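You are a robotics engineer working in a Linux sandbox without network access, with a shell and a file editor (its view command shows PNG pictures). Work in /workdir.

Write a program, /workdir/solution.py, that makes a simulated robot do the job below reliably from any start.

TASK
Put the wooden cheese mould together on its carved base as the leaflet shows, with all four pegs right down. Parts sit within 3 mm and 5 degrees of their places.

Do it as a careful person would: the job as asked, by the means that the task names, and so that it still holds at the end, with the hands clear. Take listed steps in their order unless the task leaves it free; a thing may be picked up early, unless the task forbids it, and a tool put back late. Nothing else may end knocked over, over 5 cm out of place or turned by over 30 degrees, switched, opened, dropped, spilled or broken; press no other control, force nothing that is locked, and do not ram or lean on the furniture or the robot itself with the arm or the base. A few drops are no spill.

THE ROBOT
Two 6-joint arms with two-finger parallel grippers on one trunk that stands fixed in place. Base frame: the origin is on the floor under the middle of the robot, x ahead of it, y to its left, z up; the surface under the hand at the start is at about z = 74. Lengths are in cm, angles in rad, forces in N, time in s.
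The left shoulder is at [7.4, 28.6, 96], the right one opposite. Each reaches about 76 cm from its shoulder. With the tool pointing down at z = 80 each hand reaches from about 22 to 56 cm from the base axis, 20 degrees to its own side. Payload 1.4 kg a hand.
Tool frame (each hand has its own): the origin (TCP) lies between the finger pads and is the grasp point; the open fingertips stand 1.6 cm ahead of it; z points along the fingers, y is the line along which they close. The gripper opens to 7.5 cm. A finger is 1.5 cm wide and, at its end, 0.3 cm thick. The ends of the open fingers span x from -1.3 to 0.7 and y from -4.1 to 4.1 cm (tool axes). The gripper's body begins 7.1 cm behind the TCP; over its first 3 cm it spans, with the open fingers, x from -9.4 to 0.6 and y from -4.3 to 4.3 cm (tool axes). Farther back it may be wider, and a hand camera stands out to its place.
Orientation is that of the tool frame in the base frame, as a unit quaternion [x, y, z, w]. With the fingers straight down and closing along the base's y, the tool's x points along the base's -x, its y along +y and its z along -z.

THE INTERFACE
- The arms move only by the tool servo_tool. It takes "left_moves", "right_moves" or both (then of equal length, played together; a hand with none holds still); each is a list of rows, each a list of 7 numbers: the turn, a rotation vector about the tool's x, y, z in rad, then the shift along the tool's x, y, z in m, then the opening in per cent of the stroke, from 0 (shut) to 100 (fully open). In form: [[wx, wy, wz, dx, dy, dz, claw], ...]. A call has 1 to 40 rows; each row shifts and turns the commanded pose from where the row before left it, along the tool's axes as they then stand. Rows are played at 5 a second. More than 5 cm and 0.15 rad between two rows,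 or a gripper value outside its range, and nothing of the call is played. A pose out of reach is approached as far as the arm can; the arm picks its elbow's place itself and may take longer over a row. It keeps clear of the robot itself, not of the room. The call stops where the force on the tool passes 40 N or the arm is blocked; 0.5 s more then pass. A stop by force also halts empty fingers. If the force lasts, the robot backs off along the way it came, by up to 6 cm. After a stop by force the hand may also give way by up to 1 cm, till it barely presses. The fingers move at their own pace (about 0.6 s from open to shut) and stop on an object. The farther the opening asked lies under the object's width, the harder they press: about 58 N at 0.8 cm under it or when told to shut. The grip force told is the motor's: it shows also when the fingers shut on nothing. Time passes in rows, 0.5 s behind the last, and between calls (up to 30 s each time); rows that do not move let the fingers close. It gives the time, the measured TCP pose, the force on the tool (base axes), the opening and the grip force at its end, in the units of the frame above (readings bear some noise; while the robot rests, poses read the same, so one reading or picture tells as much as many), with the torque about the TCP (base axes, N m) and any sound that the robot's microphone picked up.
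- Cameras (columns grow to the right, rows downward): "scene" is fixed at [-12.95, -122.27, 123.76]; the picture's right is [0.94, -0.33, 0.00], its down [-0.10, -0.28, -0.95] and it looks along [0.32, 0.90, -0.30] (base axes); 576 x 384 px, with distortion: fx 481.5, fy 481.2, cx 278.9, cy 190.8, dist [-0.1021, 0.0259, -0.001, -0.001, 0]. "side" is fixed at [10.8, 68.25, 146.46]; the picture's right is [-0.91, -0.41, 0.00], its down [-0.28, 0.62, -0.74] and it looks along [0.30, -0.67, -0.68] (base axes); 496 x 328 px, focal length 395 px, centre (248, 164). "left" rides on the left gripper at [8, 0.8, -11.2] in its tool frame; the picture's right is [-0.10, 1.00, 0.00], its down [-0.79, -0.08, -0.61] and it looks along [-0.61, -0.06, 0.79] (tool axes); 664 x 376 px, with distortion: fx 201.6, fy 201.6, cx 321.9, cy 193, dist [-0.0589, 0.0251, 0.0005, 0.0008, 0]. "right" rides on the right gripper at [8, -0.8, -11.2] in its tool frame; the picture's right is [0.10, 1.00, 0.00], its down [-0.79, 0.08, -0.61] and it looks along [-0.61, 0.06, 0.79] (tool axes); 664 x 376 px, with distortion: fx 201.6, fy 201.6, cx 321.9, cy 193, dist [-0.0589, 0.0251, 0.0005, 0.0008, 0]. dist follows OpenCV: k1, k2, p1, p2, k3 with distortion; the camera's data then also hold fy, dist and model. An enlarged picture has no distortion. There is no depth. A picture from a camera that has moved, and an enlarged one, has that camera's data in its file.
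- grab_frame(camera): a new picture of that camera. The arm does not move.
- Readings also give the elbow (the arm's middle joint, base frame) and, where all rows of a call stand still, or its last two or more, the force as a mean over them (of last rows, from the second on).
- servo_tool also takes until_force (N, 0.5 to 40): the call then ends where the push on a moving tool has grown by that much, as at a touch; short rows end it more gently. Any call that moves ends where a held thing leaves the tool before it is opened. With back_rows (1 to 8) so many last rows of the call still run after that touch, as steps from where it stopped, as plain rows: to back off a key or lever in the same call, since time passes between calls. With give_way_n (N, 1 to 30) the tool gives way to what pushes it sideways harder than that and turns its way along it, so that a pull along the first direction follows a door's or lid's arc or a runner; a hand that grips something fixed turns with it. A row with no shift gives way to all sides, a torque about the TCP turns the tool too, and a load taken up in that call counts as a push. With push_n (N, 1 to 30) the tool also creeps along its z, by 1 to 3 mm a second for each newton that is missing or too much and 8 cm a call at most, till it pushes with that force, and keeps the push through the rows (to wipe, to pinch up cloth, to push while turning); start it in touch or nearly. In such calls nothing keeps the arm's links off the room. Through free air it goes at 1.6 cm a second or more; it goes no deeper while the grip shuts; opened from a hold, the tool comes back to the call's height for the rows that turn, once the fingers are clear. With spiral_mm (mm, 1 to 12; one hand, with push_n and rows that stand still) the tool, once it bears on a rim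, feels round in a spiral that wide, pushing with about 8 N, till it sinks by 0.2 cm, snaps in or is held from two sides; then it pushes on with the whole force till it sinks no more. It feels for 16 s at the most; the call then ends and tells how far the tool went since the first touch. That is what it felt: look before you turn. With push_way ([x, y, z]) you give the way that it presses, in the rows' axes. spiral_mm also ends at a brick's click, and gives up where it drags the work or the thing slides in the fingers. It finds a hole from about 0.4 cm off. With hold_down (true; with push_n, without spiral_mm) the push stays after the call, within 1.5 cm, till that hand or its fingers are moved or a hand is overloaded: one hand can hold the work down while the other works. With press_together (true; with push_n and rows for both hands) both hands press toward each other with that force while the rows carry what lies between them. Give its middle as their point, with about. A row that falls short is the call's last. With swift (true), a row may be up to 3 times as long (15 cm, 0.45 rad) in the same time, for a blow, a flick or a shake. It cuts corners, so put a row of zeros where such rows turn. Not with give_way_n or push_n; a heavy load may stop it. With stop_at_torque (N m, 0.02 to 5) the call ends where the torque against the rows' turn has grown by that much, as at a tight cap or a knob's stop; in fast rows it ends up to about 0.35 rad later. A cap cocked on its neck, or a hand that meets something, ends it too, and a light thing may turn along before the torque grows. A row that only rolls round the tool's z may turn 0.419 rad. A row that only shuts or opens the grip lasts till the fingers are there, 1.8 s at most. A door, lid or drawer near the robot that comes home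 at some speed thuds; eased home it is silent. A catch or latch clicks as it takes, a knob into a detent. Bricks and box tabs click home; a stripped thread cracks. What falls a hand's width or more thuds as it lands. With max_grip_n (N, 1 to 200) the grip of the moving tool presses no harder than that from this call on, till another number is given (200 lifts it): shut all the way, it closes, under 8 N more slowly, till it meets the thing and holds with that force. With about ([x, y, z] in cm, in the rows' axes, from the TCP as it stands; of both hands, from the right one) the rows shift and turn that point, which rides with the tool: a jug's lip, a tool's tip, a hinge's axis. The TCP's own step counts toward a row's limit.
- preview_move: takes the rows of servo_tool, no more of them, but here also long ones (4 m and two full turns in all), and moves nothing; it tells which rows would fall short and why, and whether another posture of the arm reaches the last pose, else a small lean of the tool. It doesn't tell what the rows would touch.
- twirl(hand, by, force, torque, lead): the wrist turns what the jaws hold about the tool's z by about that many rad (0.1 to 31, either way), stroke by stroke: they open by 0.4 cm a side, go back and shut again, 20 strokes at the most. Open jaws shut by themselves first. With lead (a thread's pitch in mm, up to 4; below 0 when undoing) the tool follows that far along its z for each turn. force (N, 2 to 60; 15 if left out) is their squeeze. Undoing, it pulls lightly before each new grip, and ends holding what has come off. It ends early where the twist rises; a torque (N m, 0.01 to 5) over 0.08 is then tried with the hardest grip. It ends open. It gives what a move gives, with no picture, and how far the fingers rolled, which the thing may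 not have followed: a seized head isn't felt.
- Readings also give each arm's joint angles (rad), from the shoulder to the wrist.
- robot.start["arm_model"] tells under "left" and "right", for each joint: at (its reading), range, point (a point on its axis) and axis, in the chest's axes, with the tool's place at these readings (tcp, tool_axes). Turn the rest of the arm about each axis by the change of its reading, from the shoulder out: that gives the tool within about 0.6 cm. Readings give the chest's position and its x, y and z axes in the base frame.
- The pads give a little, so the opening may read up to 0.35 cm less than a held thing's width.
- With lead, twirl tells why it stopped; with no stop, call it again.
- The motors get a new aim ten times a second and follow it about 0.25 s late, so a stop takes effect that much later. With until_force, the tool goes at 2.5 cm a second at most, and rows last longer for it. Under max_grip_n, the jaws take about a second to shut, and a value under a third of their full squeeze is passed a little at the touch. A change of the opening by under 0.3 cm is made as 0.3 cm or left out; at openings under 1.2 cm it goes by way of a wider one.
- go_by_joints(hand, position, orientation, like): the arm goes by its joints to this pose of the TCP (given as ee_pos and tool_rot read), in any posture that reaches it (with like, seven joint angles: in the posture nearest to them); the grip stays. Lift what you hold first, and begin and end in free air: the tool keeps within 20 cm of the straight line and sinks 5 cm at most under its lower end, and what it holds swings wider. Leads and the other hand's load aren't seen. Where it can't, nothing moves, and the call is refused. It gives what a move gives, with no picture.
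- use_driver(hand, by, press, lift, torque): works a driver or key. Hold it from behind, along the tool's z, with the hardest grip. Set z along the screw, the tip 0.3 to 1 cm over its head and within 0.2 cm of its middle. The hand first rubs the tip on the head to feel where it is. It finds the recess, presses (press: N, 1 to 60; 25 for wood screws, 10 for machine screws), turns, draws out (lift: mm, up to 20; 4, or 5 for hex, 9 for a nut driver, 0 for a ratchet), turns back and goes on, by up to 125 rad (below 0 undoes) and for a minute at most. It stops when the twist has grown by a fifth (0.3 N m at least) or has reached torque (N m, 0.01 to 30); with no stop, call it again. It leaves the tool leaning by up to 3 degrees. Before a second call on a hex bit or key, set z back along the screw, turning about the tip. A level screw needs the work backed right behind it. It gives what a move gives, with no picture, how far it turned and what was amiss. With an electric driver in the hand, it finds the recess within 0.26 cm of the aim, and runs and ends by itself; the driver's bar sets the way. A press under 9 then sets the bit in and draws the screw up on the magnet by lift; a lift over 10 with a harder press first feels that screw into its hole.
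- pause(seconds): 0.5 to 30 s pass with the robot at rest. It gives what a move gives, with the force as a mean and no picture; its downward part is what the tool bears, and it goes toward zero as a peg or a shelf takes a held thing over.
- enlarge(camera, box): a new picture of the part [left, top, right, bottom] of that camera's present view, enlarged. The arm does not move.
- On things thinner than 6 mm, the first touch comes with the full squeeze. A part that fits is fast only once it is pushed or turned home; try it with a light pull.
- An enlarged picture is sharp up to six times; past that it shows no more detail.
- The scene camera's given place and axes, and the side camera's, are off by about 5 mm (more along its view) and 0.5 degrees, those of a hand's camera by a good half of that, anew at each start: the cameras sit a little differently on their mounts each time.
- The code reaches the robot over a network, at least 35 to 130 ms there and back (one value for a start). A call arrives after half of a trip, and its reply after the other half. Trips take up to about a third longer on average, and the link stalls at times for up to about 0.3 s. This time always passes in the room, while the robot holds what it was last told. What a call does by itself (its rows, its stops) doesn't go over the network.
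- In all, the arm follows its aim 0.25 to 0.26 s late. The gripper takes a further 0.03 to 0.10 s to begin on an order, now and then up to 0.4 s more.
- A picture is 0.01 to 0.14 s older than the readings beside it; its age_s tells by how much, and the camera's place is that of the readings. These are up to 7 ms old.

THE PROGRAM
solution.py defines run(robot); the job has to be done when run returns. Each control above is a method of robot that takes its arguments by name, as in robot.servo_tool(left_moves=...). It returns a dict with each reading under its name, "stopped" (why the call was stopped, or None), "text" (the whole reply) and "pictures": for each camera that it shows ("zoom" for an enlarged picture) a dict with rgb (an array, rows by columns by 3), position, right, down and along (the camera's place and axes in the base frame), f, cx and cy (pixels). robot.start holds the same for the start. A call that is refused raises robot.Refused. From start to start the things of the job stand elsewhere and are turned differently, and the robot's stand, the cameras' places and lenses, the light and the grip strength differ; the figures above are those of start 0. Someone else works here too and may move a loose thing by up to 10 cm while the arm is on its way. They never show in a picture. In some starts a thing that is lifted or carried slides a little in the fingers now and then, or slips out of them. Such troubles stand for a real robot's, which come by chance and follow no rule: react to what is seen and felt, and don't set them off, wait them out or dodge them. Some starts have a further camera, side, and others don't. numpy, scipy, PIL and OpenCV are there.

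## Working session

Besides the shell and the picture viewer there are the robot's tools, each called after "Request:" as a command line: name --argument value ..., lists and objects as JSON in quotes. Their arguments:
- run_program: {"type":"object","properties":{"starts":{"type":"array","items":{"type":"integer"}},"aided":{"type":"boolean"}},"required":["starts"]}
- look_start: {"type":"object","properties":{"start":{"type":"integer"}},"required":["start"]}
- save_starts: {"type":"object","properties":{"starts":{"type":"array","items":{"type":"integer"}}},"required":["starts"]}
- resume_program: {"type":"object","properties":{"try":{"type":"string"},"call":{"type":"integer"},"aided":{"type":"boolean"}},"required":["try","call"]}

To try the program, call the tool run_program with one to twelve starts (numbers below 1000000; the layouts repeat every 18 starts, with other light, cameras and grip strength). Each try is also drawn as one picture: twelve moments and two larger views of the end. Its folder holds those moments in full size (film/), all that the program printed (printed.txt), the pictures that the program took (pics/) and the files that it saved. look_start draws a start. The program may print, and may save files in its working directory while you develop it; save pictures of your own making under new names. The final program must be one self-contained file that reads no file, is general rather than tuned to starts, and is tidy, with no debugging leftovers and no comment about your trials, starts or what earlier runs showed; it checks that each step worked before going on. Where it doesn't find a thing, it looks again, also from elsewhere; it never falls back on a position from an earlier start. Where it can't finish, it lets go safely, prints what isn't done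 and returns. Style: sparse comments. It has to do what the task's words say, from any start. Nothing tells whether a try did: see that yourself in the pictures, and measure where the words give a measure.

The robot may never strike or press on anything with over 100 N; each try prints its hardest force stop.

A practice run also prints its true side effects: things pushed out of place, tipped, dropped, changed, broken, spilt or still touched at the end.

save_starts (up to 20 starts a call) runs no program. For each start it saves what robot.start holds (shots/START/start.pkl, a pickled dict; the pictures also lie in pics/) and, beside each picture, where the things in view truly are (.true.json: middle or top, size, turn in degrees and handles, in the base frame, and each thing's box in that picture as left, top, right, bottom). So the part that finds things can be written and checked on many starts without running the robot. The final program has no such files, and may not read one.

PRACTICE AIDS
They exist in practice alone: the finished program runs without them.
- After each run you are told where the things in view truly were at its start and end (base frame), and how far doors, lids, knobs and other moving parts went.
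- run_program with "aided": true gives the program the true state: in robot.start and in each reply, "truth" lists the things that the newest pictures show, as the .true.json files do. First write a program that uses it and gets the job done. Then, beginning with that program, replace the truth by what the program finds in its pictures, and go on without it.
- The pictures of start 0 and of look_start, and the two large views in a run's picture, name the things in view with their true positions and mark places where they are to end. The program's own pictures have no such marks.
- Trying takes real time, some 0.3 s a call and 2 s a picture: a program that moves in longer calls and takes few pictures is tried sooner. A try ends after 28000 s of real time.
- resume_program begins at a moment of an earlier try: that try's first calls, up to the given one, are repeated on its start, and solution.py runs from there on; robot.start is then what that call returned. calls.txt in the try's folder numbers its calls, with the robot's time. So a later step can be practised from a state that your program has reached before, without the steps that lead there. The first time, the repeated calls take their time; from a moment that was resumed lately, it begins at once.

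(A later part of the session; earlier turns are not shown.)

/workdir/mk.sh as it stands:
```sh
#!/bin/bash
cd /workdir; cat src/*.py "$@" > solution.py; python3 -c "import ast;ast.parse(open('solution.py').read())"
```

View /tmp/m.png

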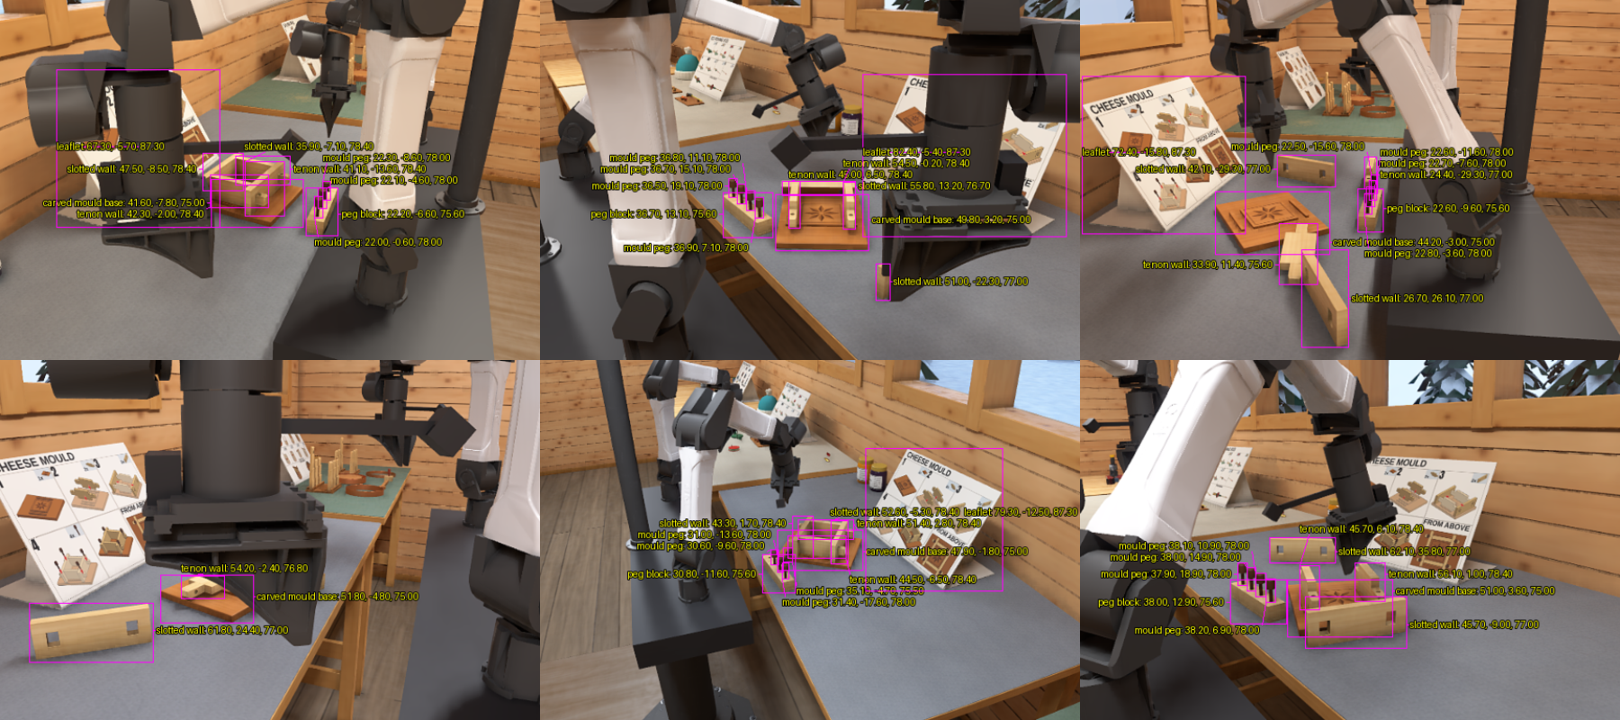

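```bash
cd /workdir && cat runs/04[3-9]*/log.txt runs/05[01]*/log.txt 2>/dev/null | grep "try base" | awk '{printf "%.1f\n",$5-0.049}' | sort -n | uniq -c | awk '{printf "%s:%s ",$2,$1}'; echo; grep -H "try base" runs/04[3-9]*/log.txt runs/05[01]*/log.txt | awk '$5>=0.45 && $5<0.8' | sed -E 's/runs.//; s/.log.txt//; s/ +/ /g' | cut -c1-80 | head -40; cat mkres.py
```

```text
0.0:13 0.1:20 0.2:20 0.3:13 0.4:1 0.5:9 0.6:11 0.7:1 0.8:5 0.9:110 
043_start55:[130 213s] try base 0.62 [ 49.00 9.00 -145.13]
045_start55:[11 215s] try base 0.62 [ 49.00 9.00 -145.13]
047_start53:[347 523s] try base 0.79 [ 47.00 -1.00 -77.93]
051_start184:[58 109s] try base 0.57 [54.00 -4.50 82.55]
051_start184:[67 129s] try base 0.62 [52.50 -5.50 75.05]
051_start184:[104 212s] try base 0.62 [54.00 -4.50 82.55]
051_start184:[112 226s] try base 0.61 [52.00 -5.50 75.05]
051_start184:[131 257s] try base 0.60 [53.00 -5.00 82.55]
051_start184:[133 257s] try base 0.58 [54.00 -7.00 75.05]
051_start184:[139 271s] try base 0.67 [52.50 -5.50 75.05]
051_start184:[164 314s] try base 0.56 [53.50 -4.50 82.55]
051_start184:[172 330s] try base 0.59 [52.00 -5.00 75.05]
051_start184:[175 330s] try base 0.58 [53.00 -4.50 82.55]
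051_start184:[177 330s] try base 0.58 [51.50 -8.00 75.05]
051_start184:[211 413s] try base 0.63 [53.00 -4.00 82.55]
051_start184:[218 428s] try base 0.56 [53.50 -5.50 75.05]
051_start184:[232 449s] try base 0.58 [51.00 -8.50 75.05]
051_start184:[238 458s] try base 0.58 [53.00 -5.50 82.55]
051_start184:[246 472s] try base 0.66 [52.00 -5.00 75.05]
051_start184:[247 472s] try base 0.67 [51.50 -8.00 75.05]
051_start188:[232 376s] try base 0.66 [ 40.00 5.50 -85.30]
# mkres.py run call tag 'code'
import pickle,sys,base64,os
f=open(f'runs/{sys.argv[1]}/states.pkl','rb')
while True:
    tag,st=pickle.load(f)
    if st['calls']==int(sys.argv[2]) and tag[0]==sys.argv[3]: break
open('exp/res.py','w').write('BLOB=%r\ndef run(robot):\n    job=resumed(robot,BLOB)\n'%base64.b64encode(pickle.dumps(st)).decode()+''.join('    '+l+'\n' for l in sys.argv[4].split('\n')))
os.system('./mk.sh exp/devlog.py exp/res.py')
```

```bash
cd /workdir && ls && wc -l src/*.py && diff -r src src_051 && echo same && cat mk.sh
```

```text
R.pkl
bench.pkl
bench.py
bench_mk.py
dev.py
ed.py
exp
gbench.py
gs.py
kin0.py
lay.py
lay2.py
lg.sh
log.txt
looks.pkl
mk.sh
mkres.py
mont.py
mont2.py
off.py
p1.py
p2.py
p3.py
p4.py
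pics
pl.py
plays.pkl
resid.py
runs
shots
solution.py
src
src_034
src_039b
src_043
src_047
src_051
st.py
start0
states.pkl
t1.py
t10.py
t11.py
t12.py
t13.py
t14.py
t15.py
t16.py
t17.py
t18.py
t2.py
t20.py
t21.py
t22.py
t23.py
t24.py
t25.py
t26.py
t3.py
t30.py
t31.py
t32.py
t33.py
t34.py
t35.py
t3b.py
t4.py
t5.py
t6.py
t7.py
t8.py
t9.py
t_ik.py
v
worst.py
  113 src/a_base.py
  165 src/b_shapes.py
  251 src/c_fit.py
  204 src/d_arm.py
  176 src/e_world.py
  182 src/f_find.py
  202 src/g_plan.py
  545 src/h_job.py
    7 src/i_run.py
 1845 total
same
#!/bin/bash
cd /workdir; cat src/*.py "$@" > solution.py; python3 -c "import ast;ast.parse(open('solution.py').read())"
```

```bash
cd /workdir && cat src/a_base.py src/b_shapes.py src/c_fit.py
```

```text
import contextlib
import copy
import functools
import itertools

import cv2
import numpy as np
from scipy.spatial import ConvexHull
from scipy.spatial.transform import Rotation as Rot

UP = np.array([0.0, 0.0, 1.0])
DEG = np.pi / 180


def pose(R=None, p=(0, 0, 0)):
    T = np.eye(4)
    if R is not None:
        T[:3, :3] = R
    T[:3, 3] = p
    return T


def inv(T):
    return pose(T[:3, :3].T, -T[:3, :3].T @ T[:3, 3])


def rotm(v):
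    return cv2.Rodrigues(np.asarray(v, float))[0]


def rotv(R):
    return Rot.from_matrix(R[:3, :3]).as_rotvec()


def shift(x=0.0, y=0.0, z=0.0):
    return pose(None, (x, y, z))


def turn(x=0.0, y=0.0, z=0.0):
    return pose(rotm((x, y, z)))


def flat(x, y, z, yaw):
    return pose(rotm((0, 0, yaw)), (x, y, z))


def yaw_of(T):
    return np.arctan2(T[1, 0], T[0, 0])


def apply(T, pts):
    return np.asarray(pts, float) @ T[:3, :3].T + T[:3, 3]


def wrap(a, period=2 * np.pi):
    return (a + period / 2) % period - period / 2


def between(A, B, t):
    return pose(A[:3, :3] @ rotm(rotv(inv(A) @ B) * t), A[:3, 3] + t * (B[:3, 3] - A[:3, 3]))


def offset(A, B):
    """Shift and turn from A to B, in world axes."""
    return np.r_[B[:3, 3] - A[:3, 3], rotv(B[:3, :3] @ A[:3, :3].T)]


def moved(T, d):
    return pose(rotm(d[3:]) @ T[:3, :3], T[:3, 3] + d[:3])


DOWN = turn(y=np.pi)

LOW = np.array([-2.58, -1.53, 0.035, -1.535, -1.535, -2.059])
HIGH = -LOW
HIGH[1:3] = 2.05, 3.05
UPPER, FORE, FORE_BEND = 26.4, np.hypot(24.5, 6.0), np.arctan2(6.0, 24.5)


def joints(side, T):
    """Azimuth, shoulder, elbow, wrist pitch, yaw and roll for tool poses; and the spare reach in cm."""
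    x, z = T[..., :3, 0], T[..., :3, 2]
    w = T[..., :3, 3] - 16.63 * z - 4.4 * x - (6.0, 30.0 * side, 96.0)
    az = np.arctan2(w[..., 1], w[..., 0])
    out = np.stack([np.cos(az), np.sin(az), 0 * az], -1)
    lean = np.arctan2((z * out).sum(-1), -z[..., 2])
    q5 = np.arcsin(np.clip(z[..., 1] * out[..., 0] - z[..., 0] * out[..., 1], -1, 1))
    fwd = np.cos(lean)[..., None] * out + np.sin(lean)[..., None] * UP
    q6 = np.arctan2((x * np.cross(z, fwd)).sum(-1), -(x * fwd).sum(-1))
    r = np.hypot(w[..., 0], w[..., 1]) - 2.0 - 7.4 * np.sin(lean)
    h = w[..., 2] + 7.4 * np.cos(lean)
    d = np.hypot(r, h)
    bend = np.arccos(np.clip((d * d - UPPER ** 2 - FORE ** 2) / (2 * UPPER * FORE), -1, 0.98))
    q2 = np.arctan2(r, h) - np.arctan2(FORE * np.sin(bend), UPPER + FORE * np.cos(bend))
    q3 = bend + FORE_BEND
    return np.stack([az, q2, q3, np.pi - lean - q2 - q3, q5, q6], -1), UPPER + FORE - d


def tool_pose(side, q):
    T = flat(6.0, 30.0 * side, 96.0, q[0]) @ shift(2.0) @ turn(y=q[1]) @ shift(z=UPPER) @ turn(y=q[2] - np.pi / 2)
    T = T @ shift(24.5, 0, 6.0) @ turn(y=q[3] - np.pi / 2) @ shift(z=-7.4) @ turn(x=q[4]) @ turn(z=q[5])
    return T @ shift(-4.4, 0, -16.63) @ DOWN


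def jacobian(side, q, point=(0, 0, 0)):
    at = tool_pose(side, q) @ shift(*point)
    return np.array([offset(at, tool_pose(side, q + d) @ shift(*point)) for d in np.eye(6) * 1e-3]).T * 1e3


def leeway(side, T):
    """How far tool poses lie inside the arm's reach, in about cm; below 0 they are out of it."""
    q, spare = joints(side, T)
    return np.minimum(spare, 20 * np.minimum(q - LOW, HIGH - q).min(-1))


# ---------------------------------------------------------------- shapes (cm)

TABLE_Z = 74.0
DECK, BASE_H = 1.4, 2.0
WALL_H, THICK = 6.0, 1.6
SEAT = 5.82
HOLE_X, GAUGE_X, TENON_TOP = 7.2, 4.0, 4.1
PEG_LEN, PEG_SHAFT = 7.0, 5.2
BLOCK_SEATS = [shift(x, 0, 0.5) for x in (-6, -2, 2, 6)]

GREY, PALE, ORANGE, BROWN, BLACK = range(5)
TINT = np.array([[0.0, 0.0], [0.16, 0.42], [0.5, 0.6], [0.5, 0.28], [0.03, 0.03]])
SHADE = np.array([0.3, 0.0, 0.3, 1.1, 1.1])


class Solid:
    """A convex piece: its planes, and its edges with the two planes that meet in each."""

    def __init__(self, pts):
        self.pts = np.asarray(pts, float)
        hull = ConvexHull(self.pts)
        _, first, face = np.unique(hull.equations.round(4) + 0.0, axis=0, return_index=True, return_inverse=True)
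        face = face.ravel()
        self.planes = hull.equations[first]
        self.edges = np.array([[*np.delete(tri, k), face[i], face[j]]
                               for i, tri in enumerate(hull.simplices)
                               for k, j in enumerate(hull.neighbors[i]) if j > i and face[i] != face[j]])


class Shape:
    """Convex pieces, and marks on them: segments (from, to) that are dark to their left, or thin dark lines."""

    def __init__(self, colour, pieces, marks=(), lines=()):
        self.colour = colour
        self.solids = [Solid(p) for p in pieces]
        self.marks = np.array(marks, float).reshape(-1, 2, 3)
        self.lines = np.array(lines, float).reshape(-1, 2, 3)
        self.pts = np.vstack([s.pts for s in self.solids])
        self.middle = (self.pts.min(0) + self.pts.max(0)) / 2


def box(xs, ys, zs):
    return np.array([[x, y, z] for x in xs for y in ys for z in zs], float)


def bevelled(xs, ys, zs, c):
    pts = box(xs, ys, zs)
    return np.vstack([pts - c * np.sign(pts - pts.mean(0)) * (1 - axis) for axis in np.eye(3)])


def ring(r, z, x=0.0, n=20):
    a = np.arange(n) * 2 * np.pi / n
    return np.c_[x + r * np.cos(a), r * np.sin(a), np.full(n, z)]


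def loop(pts):
    return list(zip(pts, np.roll(pts, -1, axis=0)))


def base_shape():
    pieces = [bevelled((-11.5, 11.5), (-9, 9), (0, DECK), 0.13)]
    pieces += [bevelled((-4.92, 4.92), ys, (1, BASE_H), 0.07).clip((-9, -9, DECK)) for ys in ((-4.92, 4.92), (6.72, 7.42), (-6.72, -7.42))]
    petal = np.array([[0.34, 0, 0], [1.98, -0.6, 0], [3.95, 0, 0], [1.98, 0.6, 0]]) + BASE_H * UP
    star = [e for k in range(8) for e in loop(apply(turn(z=k * np.pi / 4), petal))]
    frame = loop(np.array([[1, 1, 0], [-1, 1, 0], [-1, -1, 0], [1, -1, 0]]) * 4.27 + BASE_H * UP)
    return Shape(ORANGE, pieces, star, frame)


def tenon_shape():
    pieces, holes = [box((-5, 5), (-0.8, 0.8), (0, WALL_H))], []
    for s in (-1, 1):
        pieces.append(np.vstack([box((s * 5, s * 8.6), (-0.8, 0.8), (1.9, TENON_TOP)), box((s * 9,), (-0.58, 0.58), (2.12, 3.88))]))
        holes += loop(ring(0.41, TENON_TOP, s * HOLE_X))
    return Shape(PALE, pieces, holes)


def slotted_shape():
    y, z = (-0.8, 0.8), (1.75, 4.25)
    pieces = [box((-8.6, 8.6), y, (0, z[0])), box((-8.6, 8.6), y, (z[1], WALL_H)), box((-4.92, 4.92), y, z)]
    return Shape(PALE, pieces + [box((s * 6.72, s * 8.6), y, z) for s in (-1, 1)])


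def peg_shape():
    head = [ring(0.84, PEG_SHAFT)] + [ring(0.62 + 0.22 * np.cos(a), PEG_LEN - 0.22 + 0.22 * np.sin(a)) for a in np.arange(5) * np.pi / 8]
    return Shape(BROWN, [np.vstack([ring(0.2, 0), ring(0.35, 0.55), ring(0.35, PEG_SHAFT)]), np.vstack(head)])


def block_shape():
    return Shape(PALE, [box((-8, 8), (-1.8, 1.8), (0, 3.2))], [e for T in BLOCK_SEATS for e in loop(ring(0.41, 3.2, T[0, 3]))])


# A finger in the tool frame: height behind the TCP, back edge, thickness.
FINGER = np.array([[-1.42, -0.44, 0.24], [-0.8, -1.06, 0.36], [0.8, -2.3, 0.61], [1.6, -2.81, 0.81], [3.2, -5.0, 1.46],
                   [4.7, -9.5, 1.95], [6.4, -9.5, 2.2]])


def finger_shape(side):
    cuts = [box((0.62, back), (0, side * thick), (-h,)) for h, back, thick in FINGER]
    return Shape(BLACK, [np.vstack(pair) for pair in zip(cuts, cuts[1:])])


BASE, TENON, SLOTTED, PEG, BLOCK = base_shape(), tenon_shape(), slotted_shape(), peg_shape(), block_shape()
FINGERS = {s: finger_shape(s) for s in (-1, 1)}
PALM = Shape(BLACK, [box((-9.5, 0.8), (-4.4, 4.4), (-9.2, -6.2)), box((-7.4, -1.4), (-3, 3), (-20, -9.2))])
STAND = Shape(BLACK, [box((-20, 16.4), (-41.5, 41.5), (79, 86))])
COLUMN = Shape(BLACK, [box((-6.3, 6.3), (-6.3, 6.3), (86, 106))])
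NAMES = {BASE: 'base', TENON: 'tenon wall', SLOTTED: 'slotted wall', PEG: 'peg', BLOCK: 'peg block'}


class Thing:
    """A thing on the table or, with `on` and `seat` (a pose in that one's frame), on another thing."""

    def __init__(self, shape, T, on=None, seat=None):
        self.shape, self.name, self.T, self.on, self.seat = shape, NAMES.get(shape), T, on, seat
        self.wall = shape in (TENON, SLOTTED)
        self.share, self.mends, self.relays = np.nan, 0, 0

    @property
    def middle(self):
        return apply(self.T, self.shape.middle)

    @property
    def pts(self):
        return apply(self.T, self.shape.pts)

    @property
    def lying(self):
        return abs(self.T[2, 2]) < 0.45

    @property
    def stray(self):
        """Shift and turn from its seat."""
        T = inv(self.on.T @ self.seat) @ self.T
        return np.r_[T[:3, 3], rotv(T)]


def around(pts, margin):
    return (pts[:, None] + box((-margin, margin), (-margin, margin), (-margin / 2, margin / 2))).reshape(-1, 3)


def gripper_points(gap):
    h = np.array([-1.42, -0.4, 0.8, 2, 3.2, 4.7, 6.4])
    back, thick = np.interp(h, FINGER[:, 0], FINGER[:, 1]), np.interp(h, FINGER[:, 0], FINGER[:, 2])
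    fingers = [np.c_[0.62 + (back - 0.62) * u, s * (gap / 2 + thick), -h] for u in (0, 0.5, 1) for s in (-1, 1)]
    palm = [box((-9.5, -4.4, 0.8), (-4.4, 0, 4.4), (-6.2,)), box((-9.5,), (-4.4, 4.4), (-10.1,))]
    return np.vstack(fingers + palm + [box((7.3, 10), (-2, 0, 2), (-10.6, -12.5))])


def distance(pts, things):
    """The least distance from each set of points to the things' bounding boxes."""
    least = np.full(pts.shape[:-2], 99.0)
    for t in things:
        local = apply(inv(t.T), pts)
        d = np.maximum(t.shape.pts.min(0) - local, local - t.shape.pts.max(0))
        least = np.minimum(least, (np.linalg.norm(np.maximum(d, 0), axis=-1) + np.minimum(d.max(-1), 0)).min(-1))
    return least


def clearance(tools, gap, things):
    return distance(gripper_points(gap) @ tools[..., :3, :3].swapaxes(-1, -2) + tools[..., None, :3, 3], things)


ROBOT = [Thing(STAND, np.eye(4)), Thing(COLUMN, shift(6, 30)), Thing(COLUMN, shift(6, -30))]


# ---------------------------------------------------------------- fitting shapes to pictures

class View:
    """An undistorted picture with its camera."""

    def __init__(self, pic):
        R = np.array([pic['right'], pic['down'], pic['along']], float).T
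        u, _, vt = np.linalg.svd(R)
        self.C = pose(u @ vt, pic['position'])
        self.f, self.c = float(pic['f']), np.array([pic['cx'], pic['cy']], float)
        rgb = np.ascontiguousarray(pic['rgb'][..., :3])
        self.size = np.array(rgb.shape[1::-1])
        self.K = np.array([[self.f, 0, self.c[0]], [0, pic.get('fy', self.f), self.c[1]], [0, 0, 1]])
        self.dist = np.array(pic.get('dist', np.zeros(5)), float)
        if self.dist.any():
            ideal = np.array([[self.f, 0, self.c[0]], [0, self.f, self.c[1]], [0, 0, 1]])
            maps = cv2.initUndistortRectifyMap(self.K, self.dist, None, ideal, tuple(map(int, self.size)), cv2.CV_32FC1)
            rgb = cv2.remap(rgb, *maps, cv2.INTER_LINEAR, borderMode=cv2.BORDER_REPLICATE)
        self.rgb = rgb
        self.soft = cv2.GaussianBlur(rgb.astype(np.float32), (0, 0), 0.8)

    def project(self, X):
        return X[..., :2] / np.maximum(X[..., 2:], 0.5) * self.f + self.c

    def rays(self, uv):
        return np.concatenate([(uv - self.c) / self.f, np.ones(uv.shape[:-1] + (1,))], axis=-1)

    def inside(self, uv, margin=0):
        return ((uv > margin) & (uv < self.size - 1 - margin)).all(axis=-1)


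def sample(image, uv):
    return cv2.remap(image, uv.astype(np.float32), None, cv2.INTER_LINEAR, borderMode=cv2.BORDER_REPLICATE)


class Item:
    """A shape in a fit. Its pose is in the world, or in the camera if it rides along.
    slack (shift, turn; in its own axes, about pivot) is how far the fit may move it; its edges along y count `ends` times."""

    def __init__(self, shape, T, slack=0.0, rides=False, used=True, pivot=(0, 0, 0), ends=1):
        self.shape, self.T, self.rides, self.used, self.ends = shape, T.copy(), rides, used, ends
        self.slack = np.maximum(np.ones(6) * slack, 1e-4)
        self.pivot = shift(*pivot)
        self.seen = self.found = 0

    @property
    def share(self):
        return self.found / max(self.seen, 1)


def seen_from(C, items):
    return [item.T if item.rides else inv(C) @ item.T for item in items]


def tint(rgb):
    v = np.log(rgb + 6.0)
    return np.stack([v[..., 0] - v[..., 1], v[..., 1] - v[..., 2]], axis=-1)


def cast(rays, items, poses, grow=0.0):
    """Depth, item number and face normal of what each ray from the camera meets first."""
    depth, who, normal = np.full(len(rays), 1e3), np.full(len(rays), -1), np.zeros((len(rays), 3))
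    unit = rays / np.linalg.norm(rays, axis=1, keepdims=True)
    for k, (item, T) in enumerate(zip(items, poses)):
        for solid in item.shape.solids:
            pts = apply(T, solid.pts)
            mid = pts.mean(0)
            reach = np.linalg.norm(pts - mid, axis=1).max() + 2 * grow
            near = np.flatnonzero(mid @ mid - np.maximum(unit @ mid, 0) ** 2 < reach ** 2)
            if not len(near):
                continue
            n = solid.planes[:, :3] @ T[:3, :3].T
            slope = rays[near] @ n.T
            slope[np.abs(slope) < 1e-9] = 1e-9
            t = (n @ T[:3, 3] - solid.planes[:, 3] + grow) / slope
            entries = np.where(slope < 0, t, -1e9)
            enter, leave = entries.max(1), np.where(slope > 0, t, 1e9).min(1)
            hit = (enter < leave) & (enter > 0.5) & (enter < depth[near])
            i = near[hit]
            depth[i], who[i], normal[i] = enter[hit], k, n[entries.argmax(1)[hit]]
    return depth, who, normal


EDGE, MARK, LINE = range(3)


def segments(shape, eye):
    """The shape's segments that can show from eye (in its frame), and their kinds."""
    segs, kinds = [], []
    for solid in shape.solids:
        height = solid.planes[:, :3] @ eye + solid.planes[:, 3]
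        a, b = solid.edges[:, 2], solid.edges[:, 3]
        sharp = (solid.planes[a, :3] * solid.planes[b, :3]).sum(1) < 0.55
        crease = sharp & (np.minimum(height[a], height[b]) > 0.12 * np.linalg.norm(eye - solid.pts.mean(0)))
        segs.append(solid.pts[solid.edges[(height[a] * height[b] < 0) | crease, :2]])
        kinds += [EDGE] * len(segs[-1])
    for flat_segs, kind in ((shape.marks, MARK), (shape.lines, LINE)):
        segs.append(flat_segs[flat_segs[:, 0, 2] < eye[2] - 1])
        kinds += [kind] * len(segs[-1])
    return np.vstack(segs), np.array(kinds)


def outline(view, items, poses, pitch=6.0):
    """Points along the visible edges: place in their item, item, pixel, normal, kind, step in tint, weight."""
    parts = []
    for k, (item, T) in enumerate(zip(items, poses)):
        if not item.used:
            continue
        segs, kinds = segments(item.shape, inv(T)[:3, 3])
        ends = apply(T, segs)
        span = np.diff(view.project(ends), axis=1)[:, 0]
        length = np.linalg.norm(span, axis=1)
        count = np.where((ends[..., 2].min(1) > 1) & (length > 0.5), np.minimum(np.ceil(length / pitch), 150), 0).astype(int)
        i = np.repeat(np.arange(len(segs)), count)
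        t = (np.arange(len(i)) - np.repeat(np.cumsum(count) - count, count) + 0.5) / count[i]
        X = segs[i, 0] + t[:, None] * (segs[i, 1] - segs[i, 0])
        n = span[i, ::-1] * (1, -1) / length[i, None]
        weight = np.minimum(length[i] / count[i] / pitch, 1) * np.where(np.ptp(segs[i, :, 1], axis=1) > 1, item.ends, 1)
        parts.append((X, np.full(len(i), k), apply(T, X), n, kinds[i], weight))
    X, own, Xc, n, kind, weight = map(np.concatenate, zip(*parts))
    uv = view.project(Xc)
    keep = view.inside(uv, 4)
    X, own, Xc, n, kind, weight, uv = (v[keep] for v in (X, own, Xc, n, kind, weight, uv))
    rays = view.rays(np.vstack([uv, uv - 1.5 * n, uv + 1.5 * n]))
    depth, who, normal = (v.reshape(3, len(uv), *v.shape[1:]) for v in cast(rays, items, poses))
    colour = np.array([item.shape.colour for item in items] + [GREY])[who]
    gap = ((rays.reshape(3, -1, 3)[2] * depth[2, :, None] - rays.reshape(3, -1, 3)[1] * depth[1, :, None]) * normal[1]).sum(1)
    smooth = ((normal[1] * normal[2]).sum(1) > 0.88) & (np.abs(gap) < 0.2) & (colour[1] == colour[2])
    keep = (depth[0] > Xc[:, 2] - 0.12) & ((who[1] == own) | (who[2] == own)) & ((kind != EDGE) | ~smooth)
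    gripper = [k for k, item in enumerate(items) if item.shape.colour == BLACK]
    if gripper:
        hidden = cast(rays[:len(uv)], [items[k] for k in gripper], [poses[k] for k in gripper], 0.15)[0] < Xc[:, 2]
        keep &= ~hidden | np.isin(own, gripper)
    step = TINT[colour[2]] - TINT[colour[1]]
    dark = SHADE[colour[2]] - SHADE[colour[1]]
    return tuple(v[keep] for v in (X, own, uv, n, kind, step, dark, weight))


def suits(rise, change, kind, step, dark):
    """How well (0 to 1) steps in brightness and tint suit each point of an outline."""
    size = np.linalg.norm(step, axis=1)[:, None]
    match = (change[..., 0] * step[:, :1] + change[..., 1] * step[:, 1:]) / np.maximum(size, 0.1) ** 2
    suit = np.where(size > 0.1, np.clip((match - 0.12) / 0.35, 0, 1), np.clip(5 * np.abs(rise) - 0.1, 0, 0.5))
    suit = np.maximum(suit, np.clip((-rise * dark[:, None] - 0.06) / 0.3, 0, 0.8) * ((match > -0.6) | (np.abs(dark) > 0.5)[:, None]))
    return np.where((kind == MARK)[:, None], np.clip((-rise - 0.03) / 0.12, 0, 1), suit)


def scan(view, items, poses, chosen, moves, reach):
    """How well the chosen items' edges lie within reach (pixels) of the picture's after each move (camera frame)."""
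    X, own, _, n, kind, step, dark, weight = outline(view, items, poses, 9.0)
    keep = np.isin(own, chosen) & (kind != LINE)
    if keep.sum() < 6:
        return np.zeros(len(moves))
    X, own, n, kind, step, dark, weight = (v[keep] for v in (X, own, n, kind, step, dark, weight))
    Xc = np.einsum('nij,nj->ni', np.array(poses)[own], np.c_[X, np.ones(len(X))])
    uv = view.project((Xc @ moves[:, :3].reshape(-1, 4).T).reshape(len(X), -1, 3).astype(np.float32))
    shade = cv2.GaussianBlur(np.dstack([np.log(view.soft.mean(2) + 12), tint(view.soft)]), (0, 0), reach / 2.5)
    change = sample(shade, uv + reach * n[:, None]) - sample(shade, uv - reach * n[:, None])
    suit = np.where(view.inside(uv), suits(0.7 * change[..., 0], 0.6 * change[..., 1:], kind, step, dark), 0.3)
    return weight @ suit / weight.sum()


def grid(*ranges):
    """Small moves (shift, turn) on a grid; each range is (axis, extent, step)."""
    axes = [np.zeros(1)] * 6
    for axis, extent, step in ranges:
        axes[axis] = np.arange(-(n := round(extent / step)), n + 1) * step
    v = np.stack(np.meshgrid(*axes), -1).reshape(-1, 6)
    moves = np.tile(np.eye(4), (len(v), 1, 1))
    moves[:, :3, :3], moves[:, :3, 3] = Rot.from_rotvec(v[:, 3:]).as_matrix(), v[:, :3]
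    return moves


def edge_candidates(view, uv, n, kind, step, dark, window):
    """Offsets along each normal at which the picture has an edge, and how well each suits (0 to 1)."""
    s = np.arange(-window - 4, window + 5)
    line = uv[:, None] + s[None, :, None] * n[:, None]
    along = n[:, None, ::-1] * (1, -1)
    rgb = sum(sample(view.soft, line + k * along) for k in (-1.5, 0, 1.5)) / 3
    lum = np.log(rgb.mean(2) + 12)
    slope = np.linalg.norm(rgb[:, 4:-2] - rgb[:, 2:-4], axis=2)
    trough = (lum[:, :-6] + lum[:, 6:]) / 2 - lum[:, 3:-3]
    peaks = np.where((kind == LINE)[:, None], trough, slope)
    a, b, c = peaks[:, :-2], peaks[:, 1:-1], peaks[:, 2:]
    offset = s[4:-4] + np.clip(0.5 * (a - c) / np.minimum(a - 2 * b + c, -1e-6), -0.5, 0.5)
    hue = tint(rgb)
    suit = suits(lum[:, 6:-2] - lum[:, 2:-6], hue[:, 7:-1] - hue[:, 1:-7], kind, step, dark)
    thin = np.minimum(lum[:, 1:-7], lum[:, 7:-1]) - lum[:, 4:-4]
    suit = np.where((kind == LINE)[:, None], np.clip((thin - 0.02) / 0.08, 0, 1), suit)
    strongest = cv2.dilate(b.astype(np.float32), np.ones((1, 7), np.uint8))
    suit = suit * ((b > a) & (b >= c)) * (b / np.maximum(strongest, 1e-6)) ** 2 * view.inside(line[:, 4:-4], 1)
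    best = np.argsort(-suit, axis=1)[:, :6]
    return np.take_along_axis(offset, best, 1), np.take_along_axis(suit, best, 1)


def twist(v):
    return pose(rotm(v[3:]), v[:3])


def fit(view, C, items, slack, pivot, windows=(24, 12, 6, 4)):
    """Moves the camera C (by about slack, in the axes of the pose pivot) and the items till their edges
    lie on the picture's. Gives the camera's pose."""
    sigma = np.concatenate([np.maximum(np.ones(6) * slack, 1e-4)] + [item.slack for item in items])
    x = np.zeros(len(sigma))
    rides = np.array([item.rides for item in items])
    eye = inv(C) @ pivot

    def frames():
        world = eye @ twist(x[:6])
        own = [(np.eye(4) if item.rides else world @ inv(pivot)) @ item.T @ item.pivot @ twist(x[6 * k + 6:6 * k + 12])
               for k, item in enumerate(items)]
        return world, own, [F @ inv(item.pivot) for F, item in zip(own, items)]

    own, weight, good = np.zeros(0, int), np.zeros(0), np.zeros(0)
    for window in windows:
        X, own, uv, n, kind, step, dark, weight = outline(view, items, frames()[2])
        good = np.zeros(len(X))
        if len(X) < 8:
            break
        offset, suit = edge_candidates(view, uv, n, kind, step, dark, window)
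        goal = (uv * n).sum(1)[:, None] + offset
        for width in np.geomspace(window / 2.5, max(window / 8, 0.8), 6):
            world, pivots, poses = frames()
            P = np.array(poses)[own]
            Xc = np.einsum('nij,nj->ni', P[:, :3, :3], X) + P[:, :3, 3]
            miss = goal - (view.project(Xc) * n).sum(1)[:, None]
            w = suit * np.exp(-0.5 * (miss / width) ** 2)
            total = w.sum(1)
            r = (w * miss).sum(1) / (total + 1e-9)
            w = weight * total / (total + 0.15) * np.maximum(suit.max(1), 0.2) / (2.0 * width) ** 2
            grad = np.c_[n, -(n * Xc[:, :2]).sum(1) / Xc[:, 2]] * view.f / Xc[:, 2:]
            J = np.zeros((len(X), len(x)))
            for k, (F, rows) in enumerate([(world, ~rides[own])] + [(F, own == k) for k, F in enumerate(pivots)]):
                lever = np.cross(Xc[rows] - F[:3, 3], grad[rows])
                J[rows, 6 * k:6 * k + 6] = np.c_[grad[rows] @ F[:3, :3], lever @ F[:3, :3]]
            H = (J.T * w) @ J + np.diag(sigma ** -2.0)
            x += np.linalg.solve(H, J.T @ (w * r) - x / sigma ** 2)
            good = (suit * (np.abs(miss) < 1.6)).max(1) > 0.15
        weight = weight * np.where((kind == EDGE) & ~step.any(1), 0.3, 1)
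    for k, item in enumerate(items):
        item.T = item.T @ item.pivot @ twist(x[6 * k + 6:6 * k + 12]) @ inv(item.pivot)
        item.seen, item.found = weight[own == k].sum(), (weight * good)[own == k].sum()
    return pivot @ inv(eye @ twist(x[:6]))


def gripper_items(T, gap, rides=True):
    """A gripper with its tool at T, as something that hides what is behind it."""
    parts = [(FINGERS[s], T @ shift(y=s * gap / 2)) for s in (-1, 1)] + [(PALM, T)]
    return [Item(*part, rides=rides, used=False) for part in parts]
```

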